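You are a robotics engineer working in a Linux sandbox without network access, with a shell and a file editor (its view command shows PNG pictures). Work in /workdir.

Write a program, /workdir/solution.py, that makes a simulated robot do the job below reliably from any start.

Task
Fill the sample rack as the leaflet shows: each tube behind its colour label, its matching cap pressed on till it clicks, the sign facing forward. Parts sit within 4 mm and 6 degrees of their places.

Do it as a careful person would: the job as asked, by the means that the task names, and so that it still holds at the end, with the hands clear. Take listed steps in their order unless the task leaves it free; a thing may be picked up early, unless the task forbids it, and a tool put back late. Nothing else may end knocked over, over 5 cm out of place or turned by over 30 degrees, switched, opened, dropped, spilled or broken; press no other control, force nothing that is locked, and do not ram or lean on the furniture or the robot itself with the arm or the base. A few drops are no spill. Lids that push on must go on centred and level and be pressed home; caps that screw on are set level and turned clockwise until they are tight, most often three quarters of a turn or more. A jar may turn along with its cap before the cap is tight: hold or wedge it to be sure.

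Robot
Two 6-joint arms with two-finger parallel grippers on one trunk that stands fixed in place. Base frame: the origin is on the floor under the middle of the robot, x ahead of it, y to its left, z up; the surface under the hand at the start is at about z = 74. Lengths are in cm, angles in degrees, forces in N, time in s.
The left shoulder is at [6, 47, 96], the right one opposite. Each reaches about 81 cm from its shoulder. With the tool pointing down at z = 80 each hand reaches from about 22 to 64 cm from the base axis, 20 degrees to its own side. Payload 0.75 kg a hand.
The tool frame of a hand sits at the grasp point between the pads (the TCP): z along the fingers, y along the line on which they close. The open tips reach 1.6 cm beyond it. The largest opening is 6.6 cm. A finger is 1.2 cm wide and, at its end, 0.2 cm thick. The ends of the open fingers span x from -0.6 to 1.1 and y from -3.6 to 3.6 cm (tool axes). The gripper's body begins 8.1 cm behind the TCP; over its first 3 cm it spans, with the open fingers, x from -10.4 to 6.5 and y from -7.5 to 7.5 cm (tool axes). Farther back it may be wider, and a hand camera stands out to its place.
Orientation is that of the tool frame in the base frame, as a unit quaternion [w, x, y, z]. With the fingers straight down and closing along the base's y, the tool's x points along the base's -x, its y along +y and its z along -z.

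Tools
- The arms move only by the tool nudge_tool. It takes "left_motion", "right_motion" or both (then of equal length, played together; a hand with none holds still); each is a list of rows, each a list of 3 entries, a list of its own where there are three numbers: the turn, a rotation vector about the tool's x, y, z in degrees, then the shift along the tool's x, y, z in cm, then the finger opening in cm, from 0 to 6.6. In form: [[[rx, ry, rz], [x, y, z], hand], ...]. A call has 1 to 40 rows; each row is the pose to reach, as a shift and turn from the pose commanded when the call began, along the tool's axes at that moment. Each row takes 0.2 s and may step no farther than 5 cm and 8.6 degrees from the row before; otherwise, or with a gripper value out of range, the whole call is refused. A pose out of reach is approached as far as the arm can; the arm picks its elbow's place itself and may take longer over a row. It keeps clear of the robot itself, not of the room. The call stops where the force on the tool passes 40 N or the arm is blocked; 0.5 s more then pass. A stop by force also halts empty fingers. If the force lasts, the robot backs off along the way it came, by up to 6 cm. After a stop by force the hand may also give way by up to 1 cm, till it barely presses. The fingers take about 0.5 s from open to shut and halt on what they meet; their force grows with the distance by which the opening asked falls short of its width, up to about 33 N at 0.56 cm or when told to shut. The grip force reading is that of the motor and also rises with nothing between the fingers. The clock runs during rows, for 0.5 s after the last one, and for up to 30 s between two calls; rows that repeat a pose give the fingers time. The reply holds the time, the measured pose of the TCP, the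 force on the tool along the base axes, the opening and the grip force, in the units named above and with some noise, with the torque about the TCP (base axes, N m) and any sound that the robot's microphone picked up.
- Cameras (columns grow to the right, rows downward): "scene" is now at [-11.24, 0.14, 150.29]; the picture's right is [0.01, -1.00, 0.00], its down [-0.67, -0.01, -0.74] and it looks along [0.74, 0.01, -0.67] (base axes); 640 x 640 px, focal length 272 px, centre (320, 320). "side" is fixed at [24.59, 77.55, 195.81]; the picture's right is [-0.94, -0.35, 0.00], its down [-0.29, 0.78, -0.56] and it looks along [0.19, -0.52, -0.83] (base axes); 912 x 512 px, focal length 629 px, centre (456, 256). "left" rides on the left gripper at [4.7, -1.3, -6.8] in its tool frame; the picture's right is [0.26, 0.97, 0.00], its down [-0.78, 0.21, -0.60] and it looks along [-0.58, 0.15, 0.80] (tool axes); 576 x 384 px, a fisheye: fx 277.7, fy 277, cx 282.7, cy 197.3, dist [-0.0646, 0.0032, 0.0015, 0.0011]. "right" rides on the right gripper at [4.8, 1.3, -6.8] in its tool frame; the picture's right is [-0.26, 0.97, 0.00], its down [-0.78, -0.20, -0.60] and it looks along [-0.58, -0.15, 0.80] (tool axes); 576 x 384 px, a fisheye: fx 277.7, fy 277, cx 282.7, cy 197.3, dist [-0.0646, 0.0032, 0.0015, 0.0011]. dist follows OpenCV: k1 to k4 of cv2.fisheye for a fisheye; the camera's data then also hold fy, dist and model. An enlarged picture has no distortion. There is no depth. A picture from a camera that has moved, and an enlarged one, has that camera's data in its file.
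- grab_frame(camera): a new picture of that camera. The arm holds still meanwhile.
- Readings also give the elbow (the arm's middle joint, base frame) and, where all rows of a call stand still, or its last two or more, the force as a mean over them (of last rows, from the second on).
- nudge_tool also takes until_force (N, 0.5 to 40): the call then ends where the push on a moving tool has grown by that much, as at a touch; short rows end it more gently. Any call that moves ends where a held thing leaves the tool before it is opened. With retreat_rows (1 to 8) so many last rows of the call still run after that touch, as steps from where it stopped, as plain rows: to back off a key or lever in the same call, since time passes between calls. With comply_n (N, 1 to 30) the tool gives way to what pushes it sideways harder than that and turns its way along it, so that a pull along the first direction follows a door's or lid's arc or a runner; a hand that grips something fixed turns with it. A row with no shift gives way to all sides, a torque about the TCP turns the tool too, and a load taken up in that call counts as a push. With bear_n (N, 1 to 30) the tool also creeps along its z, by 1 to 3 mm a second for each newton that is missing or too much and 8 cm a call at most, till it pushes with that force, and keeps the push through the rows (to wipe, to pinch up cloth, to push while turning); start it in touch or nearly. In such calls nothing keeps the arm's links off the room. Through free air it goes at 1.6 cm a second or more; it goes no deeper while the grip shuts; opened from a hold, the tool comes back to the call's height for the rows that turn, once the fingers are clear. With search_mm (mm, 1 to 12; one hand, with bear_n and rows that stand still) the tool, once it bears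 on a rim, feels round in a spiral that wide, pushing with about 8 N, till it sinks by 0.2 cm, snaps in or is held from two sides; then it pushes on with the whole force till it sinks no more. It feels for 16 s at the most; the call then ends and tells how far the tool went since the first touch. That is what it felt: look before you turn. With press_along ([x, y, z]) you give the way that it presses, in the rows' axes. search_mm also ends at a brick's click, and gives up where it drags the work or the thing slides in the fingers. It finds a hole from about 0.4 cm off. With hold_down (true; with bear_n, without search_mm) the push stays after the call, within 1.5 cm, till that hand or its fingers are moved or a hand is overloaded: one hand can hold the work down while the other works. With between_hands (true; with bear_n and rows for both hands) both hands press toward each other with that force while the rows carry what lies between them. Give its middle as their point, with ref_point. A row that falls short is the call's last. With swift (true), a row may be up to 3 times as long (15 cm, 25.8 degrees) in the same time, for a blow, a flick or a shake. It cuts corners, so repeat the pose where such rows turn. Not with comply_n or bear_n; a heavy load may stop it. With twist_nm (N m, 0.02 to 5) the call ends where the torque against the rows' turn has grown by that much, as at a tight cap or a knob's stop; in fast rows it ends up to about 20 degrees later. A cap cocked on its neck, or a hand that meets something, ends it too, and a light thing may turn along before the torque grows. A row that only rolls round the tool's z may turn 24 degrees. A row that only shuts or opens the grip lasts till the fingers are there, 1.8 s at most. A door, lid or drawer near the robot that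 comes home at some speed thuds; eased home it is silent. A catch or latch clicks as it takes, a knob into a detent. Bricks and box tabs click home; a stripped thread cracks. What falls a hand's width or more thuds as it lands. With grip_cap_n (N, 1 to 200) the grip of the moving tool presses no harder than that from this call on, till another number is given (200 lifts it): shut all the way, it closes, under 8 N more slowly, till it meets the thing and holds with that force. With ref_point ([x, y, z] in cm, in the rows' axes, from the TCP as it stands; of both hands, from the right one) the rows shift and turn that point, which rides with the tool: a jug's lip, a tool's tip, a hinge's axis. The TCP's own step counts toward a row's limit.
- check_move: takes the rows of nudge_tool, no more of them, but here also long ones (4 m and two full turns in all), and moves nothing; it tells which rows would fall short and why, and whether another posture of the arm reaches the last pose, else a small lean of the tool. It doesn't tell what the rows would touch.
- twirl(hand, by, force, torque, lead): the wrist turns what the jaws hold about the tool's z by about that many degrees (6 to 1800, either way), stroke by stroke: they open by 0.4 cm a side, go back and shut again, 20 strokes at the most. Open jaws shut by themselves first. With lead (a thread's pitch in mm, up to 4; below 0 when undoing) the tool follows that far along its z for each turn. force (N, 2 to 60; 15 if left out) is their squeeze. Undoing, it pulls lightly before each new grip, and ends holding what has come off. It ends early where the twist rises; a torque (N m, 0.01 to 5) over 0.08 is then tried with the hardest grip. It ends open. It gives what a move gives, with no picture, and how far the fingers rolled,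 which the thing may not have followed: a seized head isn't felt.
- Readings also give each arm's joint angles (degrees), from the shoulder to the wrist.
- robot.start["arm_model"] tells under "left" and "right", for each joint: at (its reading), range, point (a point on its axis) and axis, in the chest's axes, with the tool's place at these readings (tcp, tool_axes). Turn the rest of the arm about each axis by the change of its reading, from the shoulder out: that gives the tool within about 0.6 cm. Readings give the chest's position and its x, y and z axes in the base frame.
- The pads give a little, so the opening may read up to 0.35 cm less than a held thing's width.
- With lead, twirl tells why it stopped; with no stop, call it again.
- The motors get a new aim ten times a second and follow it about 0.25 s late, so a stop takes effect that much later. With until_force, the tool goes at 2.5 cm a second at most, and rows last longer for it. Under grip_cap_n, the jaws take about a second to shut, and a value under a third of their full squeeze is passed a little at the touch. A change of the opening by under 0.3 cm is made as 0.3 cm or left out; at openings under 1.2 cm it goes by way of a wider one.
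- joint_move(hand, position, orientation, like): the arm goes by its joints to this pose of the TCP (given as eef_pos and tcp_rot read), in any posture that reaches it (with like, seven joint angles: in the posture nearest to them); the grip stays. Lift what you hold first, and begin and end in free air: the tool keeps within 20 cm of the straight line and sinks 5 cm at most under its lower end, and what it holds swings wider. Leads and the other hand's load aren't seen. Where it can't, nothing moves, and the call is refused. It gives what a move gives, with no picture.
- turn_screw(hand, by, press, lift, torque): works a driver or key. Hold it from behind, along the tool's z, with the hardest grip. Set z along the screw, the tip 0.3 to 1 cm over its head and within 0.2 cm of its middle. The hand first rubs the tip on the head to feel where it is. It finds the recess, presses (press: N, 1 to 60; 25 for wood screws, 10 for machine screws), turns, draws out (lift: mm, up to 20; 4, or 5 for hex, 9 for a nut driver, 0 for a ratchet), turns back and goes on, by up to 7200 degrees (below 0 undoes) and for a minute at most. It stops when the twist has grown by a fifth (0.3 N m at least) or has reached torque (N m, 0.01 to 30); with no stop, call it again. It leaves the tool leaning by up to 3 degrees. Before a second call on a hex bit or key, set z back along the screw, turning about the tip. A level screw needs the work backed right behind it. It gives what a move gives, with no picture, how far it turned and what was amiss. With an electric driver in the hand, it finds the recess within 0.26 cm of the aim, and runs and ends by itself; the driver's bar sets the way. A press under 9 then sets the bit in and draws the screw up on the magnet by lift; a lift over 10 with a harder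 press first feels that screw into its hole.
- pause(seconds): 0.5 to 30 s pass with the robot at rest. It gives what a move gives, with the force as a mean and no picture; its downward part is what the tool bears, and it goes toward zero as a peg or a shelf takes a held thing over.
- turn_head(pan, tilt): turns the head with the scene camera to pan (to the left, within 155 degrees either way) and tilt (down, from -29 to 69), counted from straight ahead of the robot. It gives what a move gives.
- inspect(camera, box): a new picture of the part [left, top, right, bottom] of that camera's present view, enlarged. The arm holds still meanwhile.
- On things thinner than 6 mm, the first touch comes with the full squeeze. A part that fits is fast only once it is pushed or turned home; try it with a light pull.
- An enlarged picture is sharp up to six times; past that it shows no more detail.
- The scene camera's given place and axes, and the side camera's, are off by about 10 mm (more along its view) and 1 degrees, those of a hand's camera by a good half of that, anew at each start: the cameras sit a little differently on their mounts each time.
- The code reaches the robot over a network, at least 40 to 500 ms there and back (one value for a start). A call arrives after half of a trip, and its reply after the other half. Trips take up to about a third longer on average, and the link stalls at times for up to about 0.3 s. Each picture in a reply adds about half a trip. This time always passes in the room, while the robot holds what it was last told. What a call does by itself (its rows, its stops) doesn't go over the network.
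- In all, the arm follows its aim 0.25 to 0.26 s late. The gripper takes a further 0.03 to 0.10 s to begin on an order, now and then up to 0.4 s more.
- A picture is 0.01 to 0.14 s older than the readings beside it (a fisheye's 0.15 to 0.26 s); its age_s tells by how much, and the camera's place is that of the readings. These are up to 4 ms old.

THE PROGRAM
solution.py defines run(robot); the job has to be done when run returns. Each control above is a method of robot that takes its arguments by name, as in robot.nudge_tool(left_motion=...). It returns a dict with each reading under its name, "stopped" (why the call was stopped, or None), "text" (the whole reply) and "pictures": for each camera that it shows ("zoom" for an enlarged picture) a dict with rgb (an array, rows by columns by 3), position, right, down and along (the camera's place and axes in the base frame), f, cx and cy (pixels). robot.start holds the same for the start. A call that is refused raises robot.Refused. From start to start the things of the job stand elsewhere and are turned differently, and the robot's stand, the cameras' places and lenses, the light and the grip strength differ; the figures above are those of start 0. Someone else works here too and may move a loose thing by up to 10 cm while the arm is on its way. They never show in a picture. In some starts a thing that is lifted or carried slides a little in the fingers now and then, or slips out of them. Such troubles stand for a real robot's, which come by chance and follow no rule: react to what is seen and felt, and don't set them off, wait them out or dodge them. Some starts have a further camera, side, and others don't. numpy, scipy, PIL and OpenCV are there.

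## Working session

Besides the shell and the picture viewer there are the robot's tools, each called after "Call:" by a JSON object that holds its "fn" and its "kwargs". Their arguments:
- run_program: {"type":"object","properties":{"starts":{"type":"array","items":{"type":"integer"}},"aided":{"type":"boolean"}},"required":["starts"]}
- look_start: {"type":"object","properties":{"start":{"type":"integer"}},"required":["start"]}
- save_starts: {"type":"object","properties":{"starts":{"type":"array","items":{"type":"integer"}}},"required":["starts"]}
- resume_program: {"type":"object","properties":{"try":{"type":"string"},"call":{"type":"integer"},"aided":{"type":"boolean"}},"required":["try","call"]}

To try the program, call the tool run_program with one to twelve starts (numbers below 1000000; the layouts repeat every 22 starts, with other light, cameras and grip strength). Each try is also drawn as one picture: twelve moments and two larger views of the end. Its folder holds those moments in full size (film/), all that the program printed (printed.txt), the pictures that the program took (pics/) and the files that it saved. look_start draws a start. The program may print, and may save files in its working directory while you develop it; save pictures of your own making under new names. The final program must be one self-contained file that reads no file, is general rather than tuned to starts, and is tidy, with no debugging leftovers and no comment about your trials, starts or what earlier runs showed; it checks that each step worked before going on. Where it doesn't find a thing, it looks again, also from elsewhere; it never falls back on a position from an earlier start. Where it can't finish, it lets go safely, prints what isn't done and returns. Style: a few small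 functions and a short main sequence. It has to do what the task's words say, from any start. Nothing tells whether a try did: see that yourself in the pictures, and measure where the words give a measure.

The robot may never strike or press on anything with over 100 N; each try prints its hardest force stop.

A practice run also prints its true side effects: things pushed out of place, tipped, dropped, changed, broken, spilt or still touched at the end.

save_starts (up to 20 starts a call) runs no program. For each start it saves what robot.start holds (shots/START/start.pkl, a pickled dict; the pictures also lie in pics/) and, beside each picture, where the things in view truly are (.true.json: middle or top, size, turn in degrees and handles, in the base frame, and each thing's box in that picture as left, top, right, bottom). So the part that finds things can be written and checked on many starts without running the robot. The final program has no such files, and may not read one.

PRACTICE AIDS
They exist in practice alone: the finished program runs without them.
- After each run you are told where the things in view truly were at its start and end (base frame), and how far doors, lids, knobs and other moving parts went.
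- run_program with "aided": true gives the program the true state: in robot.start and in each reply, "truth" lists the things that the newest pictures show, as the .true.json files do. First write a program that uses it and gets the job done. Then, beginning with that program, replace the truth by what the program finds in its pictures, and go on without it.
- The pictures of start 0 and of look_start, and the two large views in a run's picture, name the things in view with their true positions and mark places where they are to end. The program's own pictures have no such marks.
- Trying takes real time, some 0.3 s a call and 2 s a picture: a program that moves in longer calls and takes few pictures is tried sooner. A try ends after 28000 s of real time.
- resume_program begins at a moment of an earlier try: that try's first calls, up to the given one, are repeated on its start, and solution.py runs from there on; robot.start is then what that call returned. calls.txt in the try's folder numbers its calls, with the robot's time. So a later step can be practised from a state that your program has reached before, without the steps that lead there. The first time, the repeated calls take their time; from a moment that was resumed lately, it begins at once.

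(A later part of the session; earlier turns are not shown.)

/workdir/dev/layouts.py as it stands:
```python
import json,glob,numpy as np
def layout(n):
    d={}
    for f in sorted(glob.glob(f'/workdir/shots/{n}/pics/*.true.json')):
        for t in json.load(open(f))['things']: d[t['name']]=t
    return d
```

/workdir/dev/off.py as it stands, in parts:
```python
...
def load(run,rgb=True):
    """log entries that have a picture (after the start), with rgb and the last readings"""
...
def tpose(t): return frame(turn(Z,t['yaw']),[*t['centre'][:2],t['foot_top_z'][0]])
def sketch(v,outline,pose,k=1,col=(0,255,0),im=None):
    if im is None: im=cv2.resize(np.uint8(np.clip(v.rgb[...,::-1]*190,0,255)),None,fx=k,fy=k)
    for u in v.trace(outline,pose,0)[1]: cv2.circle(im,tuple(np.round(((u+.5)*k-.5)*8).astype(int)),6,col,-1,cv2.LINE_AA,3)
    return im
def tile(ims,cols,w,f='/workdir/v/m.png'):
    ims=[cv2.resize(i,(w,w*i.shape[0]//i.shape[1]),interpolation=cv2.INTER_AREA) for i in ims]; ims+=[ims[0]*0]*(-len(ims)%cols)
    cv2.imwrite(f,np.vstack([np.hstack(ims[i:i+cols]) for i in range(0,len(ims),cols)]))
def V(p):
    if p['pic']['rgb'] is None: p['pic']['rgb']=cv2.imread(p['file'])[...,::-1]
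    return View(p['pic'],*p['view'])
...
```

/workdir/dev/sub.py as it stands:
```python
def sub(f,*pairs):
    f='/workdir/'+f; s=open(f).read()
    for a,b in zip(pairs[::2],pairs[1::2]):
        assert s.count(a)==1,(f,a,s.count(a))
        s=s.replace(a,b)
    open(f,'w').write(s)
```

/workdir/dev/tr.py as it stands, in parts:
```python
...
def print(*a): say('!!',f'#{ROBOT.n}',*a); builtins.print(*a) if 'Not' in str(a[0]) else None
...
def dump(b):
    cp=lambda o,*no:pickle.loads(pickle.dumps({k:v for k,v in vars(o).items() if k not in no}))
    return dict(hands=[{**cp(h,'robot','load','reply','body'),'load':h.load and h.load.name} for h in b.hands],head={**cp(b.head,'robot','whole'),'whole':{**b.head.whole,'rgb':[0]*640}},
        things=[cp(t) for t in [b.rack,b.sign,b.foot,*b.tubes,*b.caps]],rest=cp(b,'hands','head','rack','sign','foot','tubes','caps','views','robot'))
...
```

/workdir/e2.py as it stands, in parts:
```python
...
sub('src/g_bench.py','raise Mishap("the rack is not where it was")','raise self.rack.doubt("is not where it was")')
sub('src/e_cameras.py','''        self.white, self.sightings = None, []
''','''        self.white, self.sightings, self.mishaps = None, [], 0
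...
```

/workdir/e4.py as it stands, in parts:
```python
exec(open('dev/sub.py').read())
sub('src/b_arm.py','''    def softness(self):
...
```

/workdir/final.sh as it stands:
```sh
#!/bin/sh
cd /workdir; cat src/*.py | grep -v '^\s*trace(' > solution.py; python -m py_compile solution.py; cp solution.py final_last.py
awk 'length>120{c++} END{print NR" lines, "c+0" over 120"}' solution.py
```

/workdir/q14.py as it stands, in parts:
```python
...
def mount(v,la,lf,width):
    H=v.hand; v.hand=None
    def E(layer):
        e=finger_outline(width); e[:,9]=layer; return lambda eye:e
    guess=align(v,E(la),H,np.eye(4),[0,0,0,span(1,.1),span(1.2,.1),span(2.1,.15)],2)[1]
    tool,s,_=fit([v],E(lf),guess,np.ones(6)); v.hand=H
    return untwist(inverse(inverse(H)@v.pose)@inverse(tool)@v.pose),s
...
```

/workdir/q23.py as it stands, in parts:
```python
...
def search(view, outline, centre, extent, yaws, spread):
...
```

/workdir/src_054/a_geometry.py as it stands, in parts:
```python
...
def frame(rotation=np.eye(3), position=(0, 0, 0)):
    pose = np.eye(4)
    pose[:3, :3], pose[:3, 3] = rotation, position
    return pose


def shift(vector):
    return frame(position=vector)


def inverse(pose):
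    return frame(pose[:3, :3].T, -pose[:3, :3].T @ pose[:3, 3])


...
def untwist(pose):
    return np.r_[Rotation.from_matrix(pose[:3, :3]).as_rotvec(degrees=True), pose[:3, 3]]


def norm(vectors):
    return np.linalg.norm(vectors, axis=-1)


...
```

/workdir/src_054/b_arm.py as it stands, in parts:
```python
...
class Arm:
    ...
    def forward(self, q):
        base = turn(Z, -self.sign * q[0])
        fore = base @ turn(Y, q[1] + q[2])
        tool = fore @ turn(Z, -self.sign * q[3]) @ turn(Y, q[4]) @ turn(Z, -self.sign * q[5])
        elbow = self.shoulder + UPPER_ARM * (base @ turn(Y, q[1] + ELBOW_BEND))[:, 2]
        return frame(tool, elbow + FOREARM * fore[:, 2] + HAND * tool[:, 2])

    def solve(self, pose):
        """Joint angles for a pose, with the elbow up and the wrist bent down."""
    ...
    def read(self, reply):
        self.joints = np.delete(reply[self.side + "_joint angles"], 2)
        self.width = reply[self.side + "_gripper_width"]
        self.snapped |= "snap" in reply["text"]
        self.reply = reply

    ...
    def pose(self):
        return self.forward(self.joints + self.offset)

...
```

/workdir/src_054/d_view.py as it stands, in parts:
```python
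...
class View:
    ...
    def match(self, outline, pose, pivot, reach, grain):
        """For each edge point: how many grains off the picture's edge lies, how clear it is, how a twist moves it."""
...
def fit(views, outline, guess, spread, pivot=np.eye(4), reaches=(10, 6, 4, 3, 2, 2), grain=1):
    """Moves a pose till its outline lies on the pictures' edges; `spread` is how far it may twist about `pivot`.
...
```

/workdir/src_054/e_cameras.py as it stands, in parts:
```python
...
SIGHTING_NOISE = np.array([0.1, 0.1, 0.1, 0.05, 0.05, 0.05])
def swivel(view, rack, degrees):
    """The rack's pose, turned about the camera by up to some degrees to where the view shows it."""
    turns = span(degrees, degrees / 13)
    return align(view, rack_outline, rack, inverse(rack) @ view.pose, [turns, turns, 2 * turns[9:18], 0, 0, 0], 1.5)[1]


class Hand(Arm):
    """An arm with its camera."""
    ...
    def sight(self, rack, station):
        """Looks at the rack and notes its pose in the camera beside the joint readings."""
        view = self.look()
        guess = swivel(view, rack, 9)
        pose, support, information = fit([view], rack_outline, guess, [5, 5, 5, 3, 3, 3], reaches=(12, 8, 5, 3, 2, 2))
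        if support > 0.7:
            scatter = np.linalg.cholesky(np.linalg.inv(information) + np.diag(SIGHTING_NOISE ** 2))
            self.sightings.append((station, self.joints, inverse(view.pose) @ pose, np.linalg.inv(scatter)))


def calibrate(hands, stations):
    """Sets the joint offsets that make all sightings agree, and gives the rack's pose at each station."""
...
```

```bash
cd /workdir && cat dev/off.py; grep -B12 -A12 'does not go home' runs/054_start123/out.txt runs/054_start126/out.txt | grep 'hover\| in \[\|press\|!!' | cut -c18-190
```

```text
import sys,pickle,types,glob,json,time,warnings; sys.path.insert(0,'/workdir/dev'); warnings.simplefilter('ignore')
from layouts import layout
exec(''.join(open(f).read() for f in sorted(glob.glob('/workdir/src/*.py'))))
np.set_printoptions(precision=2,suppress=True,linewidth=220)
_r=types.SimpleNamespace(start=pickle.load(open('/workdir/shots/0/start.pkl','rb')))
L,R=Arm(_r,'left'),Arm(_r,'right')
def about(p,R): return shift(p)@frame(R)@shift(-np.array(p))
def load(run,rgb=True):
    """log entries that have a picture (after the start), with rgb and the last readings"""
    run=run if '/' in run else '/workdir/runs/'+run
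    log=pickle.load(open(run+'/log.pkl','rb')); files=[f for f in sorted(glob.glob(run+'/pics/*.png'),key=lambda f:int(f.split('/')[-1].split('_')[0])) if '/000_' not in f]
    out=[]; last=log[0]; truth={}
    for e in log:
        if 'left_eef_pos' in e: last=e
        truth={**truth,**{t['name']:t for t in e.get('truth',[])}}
        if e['n'] and e['pictures']:
            f=files[len(out)]; p=dict(next(iter(e['pictures'].values()))); p['rgb']=cv2.imread(f)[...,::-1] if rgb else None
            out.append(dict(pic=p,camera=e['kw'].get('camera'),call=e['call'],box=e['kw'].get('box'),reply=last,truth=truth,n=e['n'],file=f,view=e.get('view'),note=e.get('note')))
    return log,out
def tpose(t): return frame(turn(Z,t['yaw']),[*t['centre'][:2],t['foot_top_z'][0]])
def sketch(v,outline,pose,k=1,col=(0,255,0),im=None):
    if im is None: im=cv2.resize(np.uint8(np.clip(v.rgb[...,::-1]*190,0,255)),None,fx=k,fy=k)
    for u in v.trace(outline,pose,0)[1]: cv2.circle(im,tuple(np.round(((u+.5)*k-.5)*8).astype(int)),6,col,-1,cv2.LINE_AA,3)
    return im
def tile(ims,cols,w,f='/workdir/v/m.png'):
    ims=[cv2.resize(i,(w,w*i.shape[0]//i.shape[1]),interpolation=cv2.INTER_AREA) for i in ims]; ims+=[ims[0]*0]*(-len(ims)%cols)
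    cv2.imwrite(f,np.vstack([np.hstack(ims[i:i+cols]) for i in range(0,len(ims),cols)]))
def V(p):
    if p['pic']['rgb'] is None: p['pic']['rgb']=cv2.imread(p['file'])[...,::-1]
    return View(p['pic'],*p['view'])
def trace(*a): pass
class FakeRobot:
    start=_r.start
    def turn_head(s,**k): pass
    def grab_frame(s,**k): return {'pictures':{'scene':None}}
def fake_bench(n):
    b=Bench(FakeRobot()); d=layout(n); b.rack.pose=tpose(d['sample rack']); b.sign.pose=b.foot.pose=tpose(d['header sign'])
    for p in b.tubes+b.caps:
        c,k=p.name.split(); t=d.get(f'{c} button tube' if k=='tube' else f'{c} tube cap')
        p.pose=shift([*t['centre'][:2],74]) if t else shift([33,50*(1 if c=='orange' else -1),74])
    b.views=[types.SimpleNamespace(layers={BARE:np.ones((9,9),np.float32)},pixels=lambda p:p[:,:2]*0,sees=lambda p:1)]
    return b
def part(name): return Part(*name.split())
def crop(im,v,P,k,half):
    c=((v.pixels(P)+.5)*k).astype(int); im=cv2.copyMakeBorder(im,half,half,half,half,cv2.BORDER_CONSTANT); return im[max(c[1],0):,max(c[0],0):][:2*half,:2*half]
def at(run,n,cache={}):
    if run not in cache: cache[run]=load(run,False)[1]
    return next(p for p in cache[run] if p['n']==n)
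/out.txt-#582 hover [-0.04 -0.59 1.96] lean 20 true [0.25 -0.61 2.01] tilt 20 [1.5, 3.1, 4.6]  
/out.txt-#583 in [0.27 0.25 0.57] lean 1 true [0.46 0.22 0.65] tilt 15 [3.4, 13.1, 3.8]  
/out.txt:!! #583 the black cap does not go home
/out.txt-#713 hover [0.02 -0.71 2.26] lean 20 true [-0.00 -0.51 2.31] tilt 20 [2.2, -9.2, -1.9]  
/out.txt-#714 in [0.82 -0.11 1.05] lean 2 true [0.76 0.01 1.05] tilt 6 [-3.8, 11.6, 10.9]  
/out.txt:!! #714 the yellow cap does not go home
/out.txt-#748 hover [-0.04 -0.58 2.16] lean 20 true [-0.32 -0.45 2.21] tilt 20 [-2.4, 7.0, 1.5]  
/out.txt-#749 in [0.32 -0.14 0.08] lean 1 true [0.01 -0.03 0.15] tilt 1 [-6.0, 14.4, 5.4]  
```

```bash
cd /workdir && cat > q39.py <<'E'
exec(open('dev/off.py').read())
log,P=load('054_start119',False)
ims=[]
for p in P:
    if 13<p['n']<36 and p['camera']=='left':
        v=V(p); rack=tpose(p['truth']['sample rack'])
        g=swivel(v,rack,9); pose,s,_=fit([v],rack_outline,g,[5,5,5,3,3,3],reaches=(12,8,5,3,2,2))
        print(p['n'],round(s,2),untwist(inverse(v.pose)@g@inverse(rack)@v.pose)[:3],untwist(inverse(rack)@pose))
        im=sketch(v,rack_outline,rack,1,(0,0,255)); ims.append(sketch(v,rack_outline,pose,1,(0,255,0),im))
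tile(ims,3,600)
E
python q39.py
```

```text
15 0.67 [-3.46  1.38  0.  ] [ 0.91 -2.19  2.3   0.15  2.62  1.43]
18 0.66 [-0.69  3.46 -1.38] [ 0.03 -1.97  2.47 -0.6   1.65  0.79]
20 0.78 [-1.38  0.69 -1.38] [-0.16 -2.48  1.51  0.32  0.48  0.55]
23 0.66 [-1.38 -0.   -1.38] [-0.75 -2.84  0.14  1.28  0.08  0.38]
26 0.65 [-1.38  1.38 -2.77] [-0.58 -1.72  2.64 -0.66  1.16  0.75]
28 0.75 [-0.    1.38 -2.77] [-1.27 -2.22  1.19  0.06 -0.09  0.16]
30 0.69 [ 2.08  2.08 -1.38] [-2.33 -1.27  0.86 -0.66 -0.64 -1.41]
32 0.68 [2.08 1.38 0.  ] [-2.53 -0.82  0.74 -0.36 -0.88 -1.73]
```

View /workdir/v/m.png

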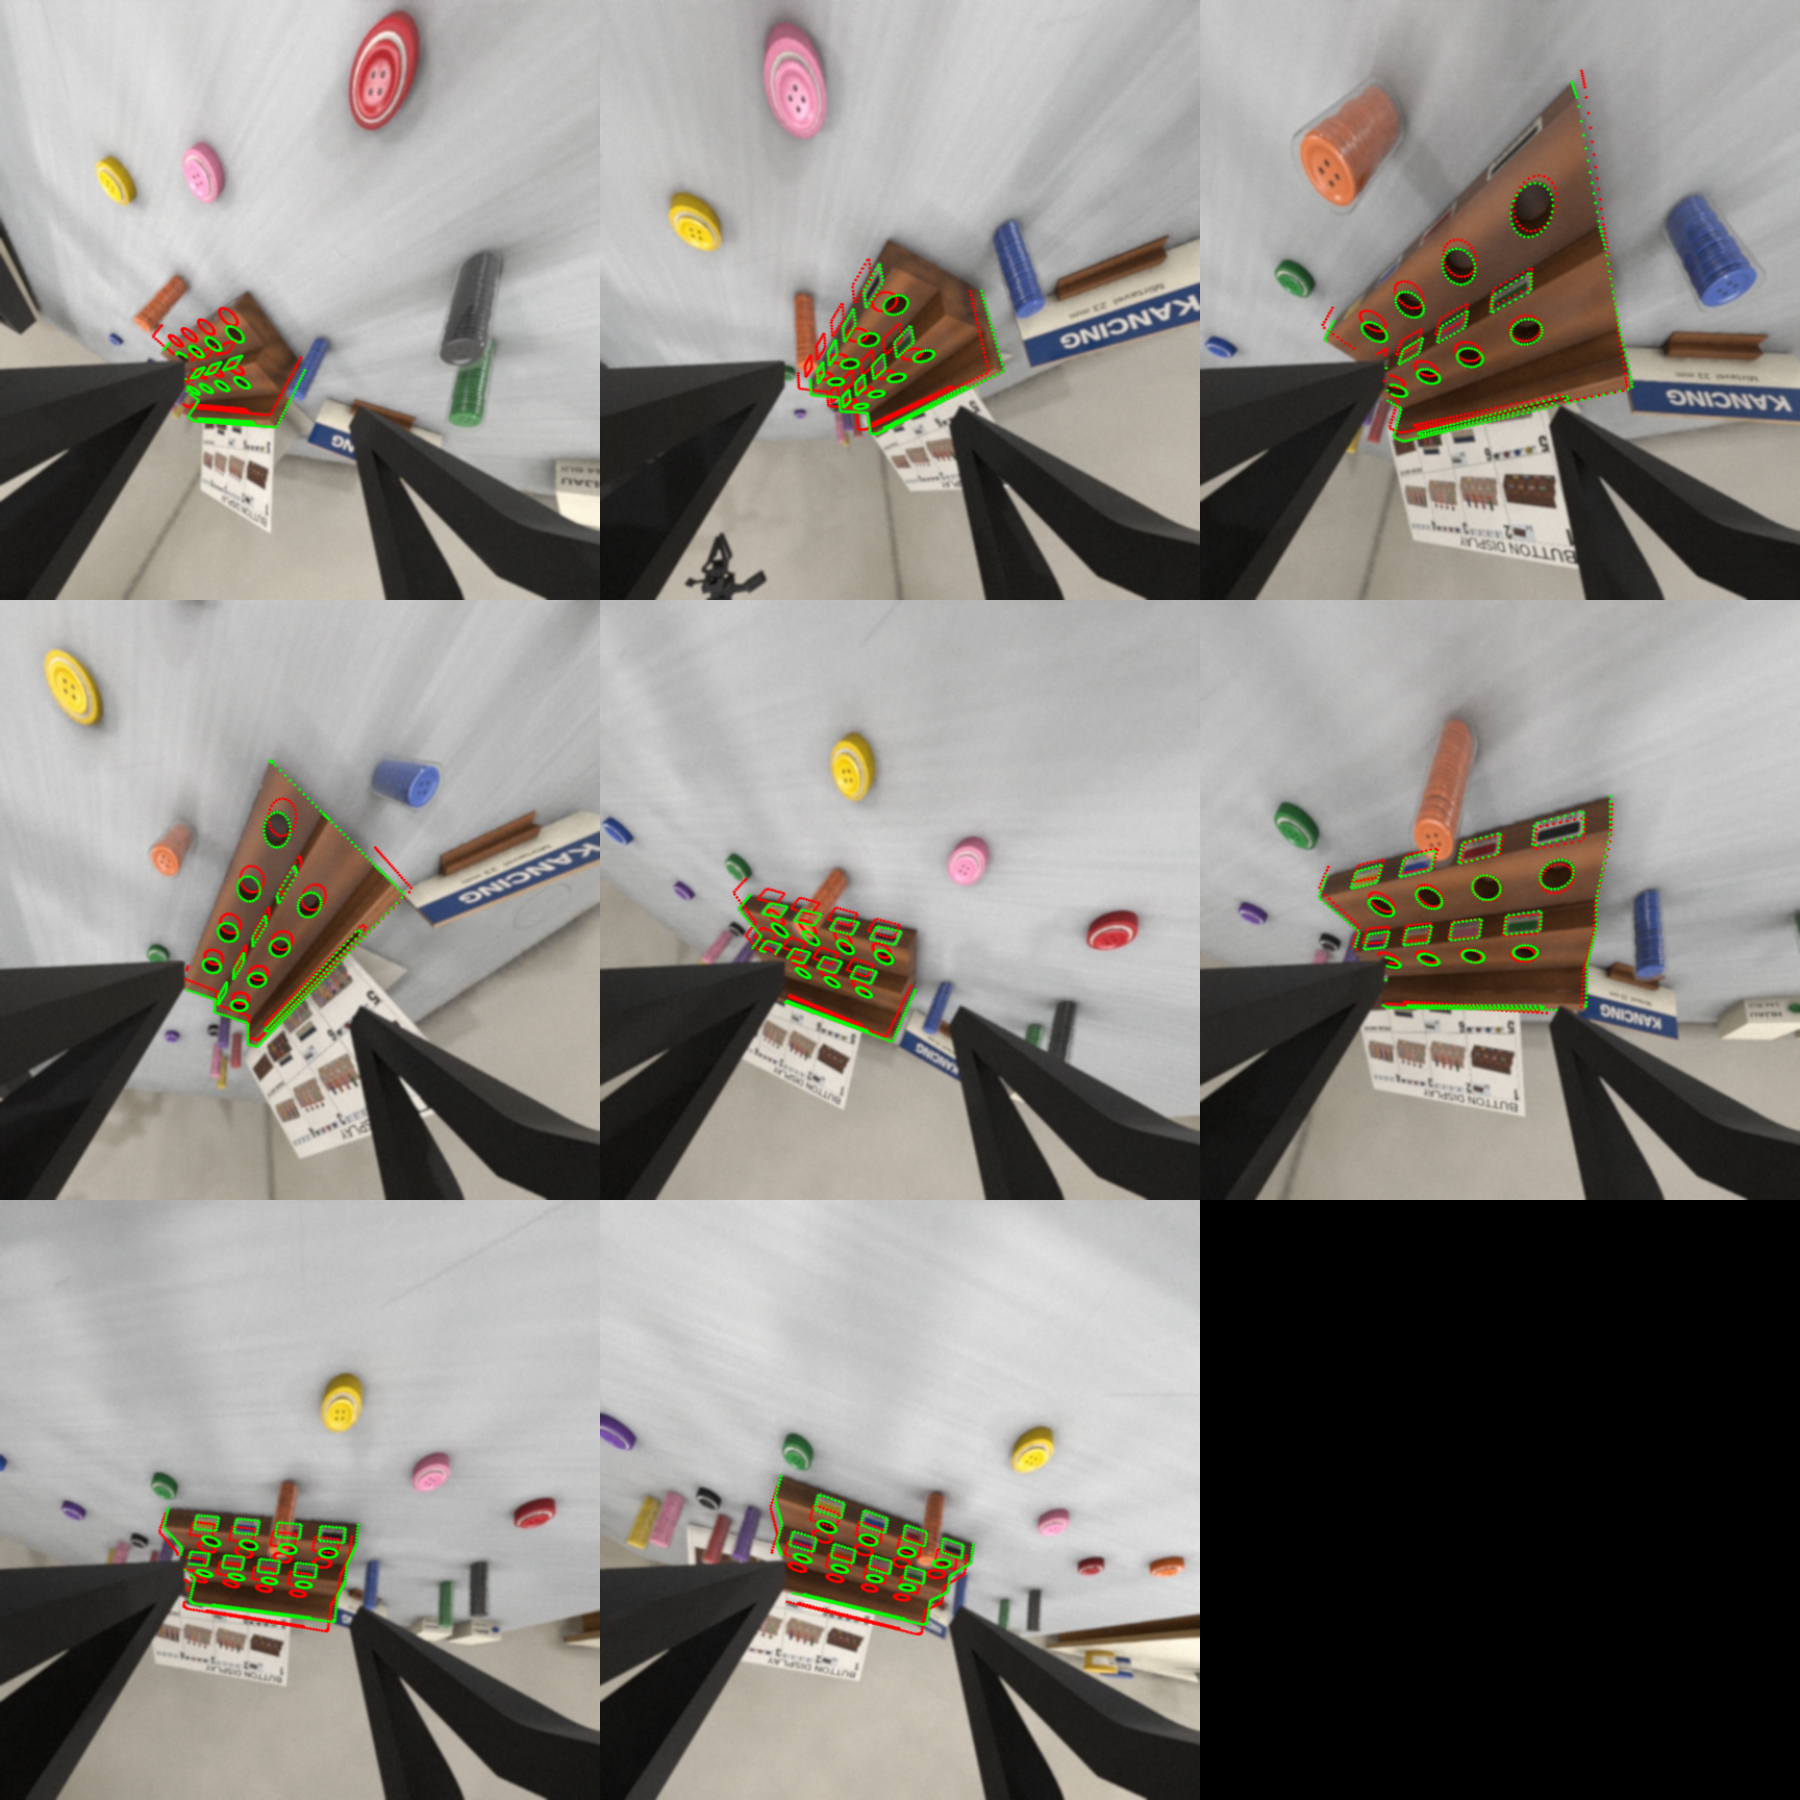

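```bash
cd /workdir && cat > q40.py <<'E'
exec(open('dev/off.py').read())
import re,multiprocessing as mp
cv2.setNumThreads(1)
def one(run):
    txt=open(f'runs/{run}/out.txt').read()
    ends=[int(x) for x in re.findall(r'#(\d+) sightings',txt)]
    if not ends: return []
    log,P=load(run,False); out=[]
    end=ends[0]; first=[int(x) for x in re.findall(r'#(\d+) (?:search|track)',txt)][0]
    st=next(e['state'] for e in log if 'state' in e and e['n']>=end)
    for p in P:
        if first<p['n']<end and p['camera'] in('left','right') and 'sample rack' in p['truth']:
            v=V(p); p['pic']['rgb']=None; rack=tpose(p['truth']['sample rack'])
            g=swivel(v,rack,9); pose,s,_=fit([v],rack_outline,g,[5,5,5,3,3,3],reaches=(12,8,5,3,2,2))
            # wrong fits: start one hole pitch aside
            w=[fit([v],rack_outline,pose@shift(d),[5,5,5,3,3,3],reaches=(12,8,5,3,2,2))[:2] for d in([6.5,0,0],[-6.5,0,0],[0,3,0],[0,-3,0])]
            w=[b for a,b in w if norm((a-pose)[:3,3])>1.5]
            e=untwist(inverse(rack)@pose)
            out.append((run,p['n'],p['camera'],s,norm(e[:3]),norm(e[3:]),max(w+[0])))
    return out
runs=sorted(r.split('/')[-1] for r in glob.glob('runs/05[1234]_*'))
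runs=[r for r in runs if glob.glob(f'runs/{r}/pics/*')]
with mp.Pool(3) as pool: R=sum(pool.map(one,runs),[])
pickle.dump(R,open('sups.pkl','wb'))
s=np.array([r[3] for r in R]); w=np.array([r[6] for r in R])
print(len(runs),len(R),np.percentile(s,[0,1,5,10,25,50]),'wrong',np.percentile(w,[50,90,99,100]))
for r in sorted(R,key=lambda r:r[3])[:30]: print(r[:3],np.array(r[3:]))
E
nproc; free -g | head -2; timeout 550 python q40.py
```

```text
2
               total        used        free      shared  buff/cache   available
Mem:               3           0           2           0           0           3
44 704 [0.45 0.63 0.68 0.73 0.82 0.88] wrong [0.62 0.71 0.79 0.87]
('051_start89', 17, 'left') [0.45 2.47 1.38 0.46]
('051_start86', 16, 'left') [0.53 1.04 1.32 0.58]
('052_start108', 16, 'left') [0.58 1.38 1.15 0.35]
('054_start120', 17, 'left') [0.61 3.72 3.42 0.43]
('052_start104', 20, 'left') [0.61 0.84 0.62 0.33]
('053_start111', 50, 'right') [0.62 8.43 1.45 0.42]
('053_start109', 38, 'right') [0.62 2.35 0.95 0.49]
('053_start111', 39, 'right') [0.62 7.35 3.12 0.42]
('052_start109', 37, 'right') [0.63 2.4  1.22 0.45]
('052_start100', 18, 'left') [0.63 3.63 2.73 0.46]
('052_start101', 35, 'right') [0.63 1.75 0.84 0.45]
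('053_start109', 36, 'right') [0.64 2.38 1.2  0.46]
('053_start107', 37, 'right') [0.64 3.08 2.73 0.53]
('052_start107', 37, 'right') [0.64 3.1  2.75 0.53]
('053_start107', 49, 'right') [0.64 1.77 0.36 0.55]
('051_start87', 41, 'right') [0.64 1.96 1.34 0.52]
('051_start89', 47, 'right') [0.64 8.35 1.13 0.51]
('051_start87', 36, 'right') [0.65 2.45 1.2  0.47]
('052_start110', 33, 'left') [0.65 5.43 6.06 0.54]
('051_start89', 37, 'right') [0.65 7.33 3.41 0.45]
('052_start110', 20, 'left') [0.65 5.15 1.36 0.48]
('052_start109', 40, 'right') [0.65 2.34 0.95 0.49]
('054_start119', 26, 'left') [0.65 3.2  1.53 0.48]
('054_start119', 23, 'left') [0.66 2.94 1.33 0.43]
('052_start110', 35, 'left') [0.66 4.62 5.48 0.65]
('054_start119', 18, 'left') [0.66 3.16 1.93 0.46]
('054_start123', 39, 'right') [0.66 1.4  0.8  0.53]
('052_start107', 41, 'right') [0.66 2.07 1.24 0.44]
('054_start120', 31, 'left') [0.66 3.32 3.28 0.54]
('053_start112', 39, 'right') [0.66 1.65 1.55 0.45]
```

```bash
cd /workdir && cat > q41.py <<'E'
exec(open('dev/off.py').read())
import re,multiprocessing as mp
cv2.setNumThreads(1)
S=pickle.load(open('sups.pkl','rb'))
def one(run):
    txt=open(f'runs/{run}/out.txt').read()
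    end=[int(x) for x in re.findall(r'#(\d+) sightings',txt)][0]
    log,P=load(run,False); first=[int(x) for x in re.findall(r'#(\d+) (?:search|track)',txt)][0]
    st=next(e['state'] for e in log if 'state' in e and e['n']>=end)
    hands=[]
    for d in st['hands']:
        h=Hand.__new__(Hand); vars(h).update(d); h.sightings=[]; h.offset=np.zeros(6); h.s=[]; hands.append(h)
    for p in P:
        if first<p['n']<end and p['camera'] in('left','right') and 'sample rack' in p['truth']:
            v=V(p); p['pic']['rgb']=None; rack=tpose(p['truth']['sample rack']); h=hands[p['camera']=='right']
            g=swivel(v,rack,9); pose,s,I=fit([v],rack_outline,g,[5,5,5,3,3,3],reaches=(12,8,5,3,2,2))
            sc=np.linalg.cholesky(np.linalg.inv(I)+np.diag(SIGHTING_NOISE**2))
            h.sightings.append((0,h.solve(v.hand),inverse(v.pose)@pose,np.linalg.inv(sc))); h.s.append(s)
    K=calibrate(hands,[rack])[0]; out=[]
    for h in hands:
        for s,(_,q,seen,W) in zip(h.s,h.sightings):
            e=untwist(inverse(h.forward(q+h.offset)@h.mount@seen)@K); out.append((run,h.side,s,norm(e[:3]),norm(e[3:]),norm(W@e)))
    return out
runs=sorted({r[0] for r in S if r[3]<.7})
with mp.Pool(2) as pool: R=sum(pool.map(one,runs),[])
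A=np.array([r[2:] for r in R])
for a,b in((0,.6),(.6,.7),(.7,.8),(.8,1.1)):
    m=(A[:,0]>=a)&(A[:,0]<b); print(a,b,m.sum(),'median',np.median(A[m,1:],0),'max',A[m,1:].max(0))
E
timeout 550 python q41.py
```

```text
0 0.6 3 median [0.81 0.12 1.79] max [1.52 0.14 2.68]
0.6 0.7 50 median [0.61 0.16 2.83] max [1.62 0.48 5.95]
0.7 0.8 65 median [0.63 0.17 3.63] max [1.99 0.49 6.29]
0.8 1.1 170 median [0.42 0.13 2.8 ] max [1.54 0.55 6.66]
```

```bash
cd /workdir && python - <<'E'
exec(open('dev/sub.py').read())
sub('src/e_cameras.py','if support > 0.7:','if support > 0.55:')
import glob,re,numpy as np,collections
D=collections.defaultdict(list)
for f in glob.glob('runs/05[0-4]*/out.txt'):
    for l in open(f):
        m=re.match(r'#(\d+) (\w+) .*sup (\d\.\d+)',l)
        if m: D[m[2]].append((float(m[3]),f[5:-8],m[1],' '.join(l.split()[2:4]) if m[2] in('seated','locate') else ''))
for k,v in D.items():
    v.sort(); print(k,len(v),np.percentile([x[0] for x in v],[0.2,1,5,50]).round(2)); print('   ',v[:10] if k!='hold' else '')
E
grep -B6 -A8 'rack is not where' runs/054_start130/out.txt | cut -c1-150
```

```text
rack 2817 [0.34 0.61 0.73 0.88]
    [(0.2, '053_start115', '450', ''), (0.27, '054_start130', '432', ''), (0.28, '051_start95', '524', ''), (0.34, '050_start89', '753', ''), (0.34, '050_start89', '767', ''), (0.34, '050_start89', '780', ''), (0.34, '050_start89', '794', ''), (0.34, '050_start89', '807', ''), (0.34, '050_start89', '821', ''), (0.34, '050_start89', '835', '')]
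locate 2128 [0.51 0.58 0.68 1.  ]
    [(0.43, '052_start103', '527', 'black tube'), (0.45, '052_start100', '495', 'black tube'), (0.47, '052_start102', '449', 'black tube'), (0.48, '054_start123', '459', 'black tube'), (0.5, '051_start92', '406', 'pink tube'), (0.52, '051_start89', '632', 'black tube'), (0.53, '054_start119', '556', 'black tube'), (0.55, '050_start90', '165', 'purple tube'), (0.55, '050_start90', '167', 'purple tube'), (0.55, '052_start99', '468', 'black tube')]
hold 2974 [0.27 0.39 0.54 0.9 ]
    
seated 1187 [0.71 0.75 0.8  0.92]
    [(0.71, '050_start84', '780', 'black cap'), (0.71, '050_start84', '916', 'black cap'), (0.71, '051_start95', '718', 'black cap'), (0.72, '050_start85', '803', 'black cap'), (0.72, '052_start105', '684', 'black cap'), (0.72, '052_start105', '859', 'black cap'), (0.73, '050_start85', '587', 'blue tube'), (0.73, '053_start113', '256', 'green tube'), (0.73, '054_start126', '459', 'orange cap'), (0.74, '053_start118', '691', 'black cap')]
sign 366 [0.49 0.52 0.63 0.78]
    [(0.48, '052_start101', '828', ''), (0.5, '051_start86', '888', ''), (0.51, '051_start88', '902', ''), (0.52, '050_start83', '696', ''), (0.52, '051_start86', '856', ''), (0.52, '052_start104', '778', ''), (0.52, '053_start115', '741', ''), (0.54, '052_start101', '818', ''), (0.54, '052_start104', '790', ''), (0.54, '054_start120', '753', '')]
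#425 seated purple tube [0.07 -0.09 0.05] sup 1.00 ([36.3, -11.8, 83.0], 0)
#425 == add_part green cap play [0.27 -0.14 -0.06 0.10] [0.31 -0.13 -0.06 0.17]
#428 survey 3 rack [35.14 -0.23] -92.7 true [34.90 -0.30] -93
#430 rack [35.06 -0.08 74.17] yaw -92.5 lean 0.3 sup 1.00
#430 locate green cap [28.97 -27.90] moved [-0.13 -0.20] sup 1.00 vs true [0.27 0.10]
#432 rack [35.81 -0.33 73.91] yaw -95.9 lean 0.2 sup 0.27
!! #432 the rack is not where it was
#437 == add_part green cap play [0.27 -0.14 -0.06 0.10] [0.25 -0.14 -0.14 0.31]
#441 survey 3 rack [35.14 -0.23] -92.7 true [34.90 -0.30] -93
#443 locate green cap [28.97 -27.92] moved [-0.13 -0.22] sup 1.00 vs true [0.27 0.08]
#445 locate green cap [28.97 -27.98] moved [-0.00 -0.06] sup 1.00 vs true [0.27 0.02]
#451 hold r green cap tilt 22 w 3.06 fit [-0.09 -0.06 0.00] sup 0.88 gain -0.0 true-mine [0.02 0.24 0.06] tilt 0 vs 0
#454 hold r green cap tilt 22 w 3.06 fit [0.18 -0.02 -0.07] sup 0.82 gain -0.0 true-mine [-0.23 0.27 0.04] tilt 0 vs 1
#454 rack [35.12 -0.26 74.04] yaw -92.6 lean 0.2 sup 0.88
#456 hold r green cap tilt 23 w 3.06 fit [0.58 -0.02 -0.05] sup 0.91 gain -0.0 true-mine [-0.27 0.26 0.01] tilt 0 vs 1
```

```bash
cd /workdir && for f in runs/05[0-4]*/out.txt; do grep -A1 ' tipping ' $f | grep -o 'sup [0-9.]*'; done | sort | head -8 | tr '\n' ' '; echo; ./final.sh; python -m pyflakes solution.py 2>/dev/null; python - <<'E'
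import re,collections
s=open('/workdir/solution.py').read()
w=collections.Counter(re.findall(r'[A-Za-z_]\w*',s))
names=set(re.findall(r'def (\w+)',s))|set(re.findall(r'\b([A-Z][A-Z_]{2,})\b',s))|set(re.findall(r'self\.(\w+)',s))
print([n for n in names if w[n]<2])
print([ (i+1,l) for i,l in enumerate(s.split('\n')) if len(l)>120])
print([l for l in s.split('\n') if re.search(r'trace\(|open\(|truth|print\(|start \d|trial',l)])
E
```

```text
sup 0.69 sup 0.70 sup 0.72 sup 0.77 sup 0.81 sup 0.83 sup 0.83 sup 0.87 
1517 lines, 0 over 120
['MORPH_CLOSE', 'run', 'BORDER_REPLICATE', 'INTER_LINEAR']
[]
['    def trace(self, outline, pose, border):', '        edges, pixels, normals = self.trace(outline, pose, grain * (reach + 2))', '    edges, _, normals = view.trace(outline, guess, -20)', '    if not bench.rack.doubts and len(view.trace(bench.rack_edges, bench.rack.pose, 18)[0]) > 40:', '            print(trouble)', '                return print("The rack is filled.")', '    print("Not done:", ", ".join(thing.name for thing in things if not thing.done) or "the last check")']
```

```bash
cd /workdir && python - <<'E'
s=open('src/a_geometry.py').read()
doc='''"""Fills the sample rack: tubes behind their labels, caps pressed on, the sign in its slot.

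The cameras and arms are first calibrated on the rack, which is then drawn within reach of both arms.
Things are found by their colours and outlines, and each step is checked and begun anew after a mishap.
Lengths are in cm, angles in degrees, forces in N; poses are 4 x 4 matrices in the base frame.
"""
'''
open('src/a_geometry.py','w').write(doc+s)
E
./final.sh; cp -r src src_055; head -20 solution.py; grep -n '#' solution.py | cut -c1-140
```

```text
1523 lines, 0 over 120
"""Fills the sample rack: tubes behind their labels, caps pressed on, the sign in its slot.

The cameras and arms are first calibrated on the rack, which is then drawn within reach of both arms.
Things are found by their colours and outlines, and each step is checked and begun anew after a mishap.
Lengths are in cm, angles in degrees, forces in N; poses are 4 x 4 matrices in the base frame.
"""
import itertools

import cv2
import numpy as np
from scipy.optimize import least_squares, linear_sum_assignment
from scipy.spatial.transform import Rotation

X, Y, Z = np.eye(3)


# ---------------------------------------------------------------- frames

def turn(axis, degrees):
    return cv2.Rodrigues(np.radians(degrees) * np.asarray(axis, float))[0]
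17:# ---------------------------------------------------------------- frames
80:# ---------------------------------------------------------------- arms
87:JOINT_STIFFNESS = np.radians([200, 200, 200, 120, 120, 120])  # N m per degree
250:# ---------------------------------------------------------------- the things and their outlines
257:# The rack's frame: x to the right, y to the back, z up from the table. Back row first.
377:# ---------------------------------------------------------------- pictures
530:# ---------------------------------------------------------------- cameras and their calibration
652:# ---------------------------------------------------------------- finding things
706:# ---------------------------------------------------------------- the bench
889:# ---------------------------------------------------------------- choosing how to take things
949:# ---------------------------------------------------------------- tubes and caps
951:# The lean, and steps of: its share, the way sideways, the height over the rim, the push beyond that.
955:# From try to try: how far across the lean the aim lies beside the rim's middle, and how firm the push is.
1143:# ---------------------------------------------------------------- bringing the rack within reach of both arms
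1282:# ---------------------------------------------------------------- the sign
1434:# ---------------------------------------------------------------- the job
```

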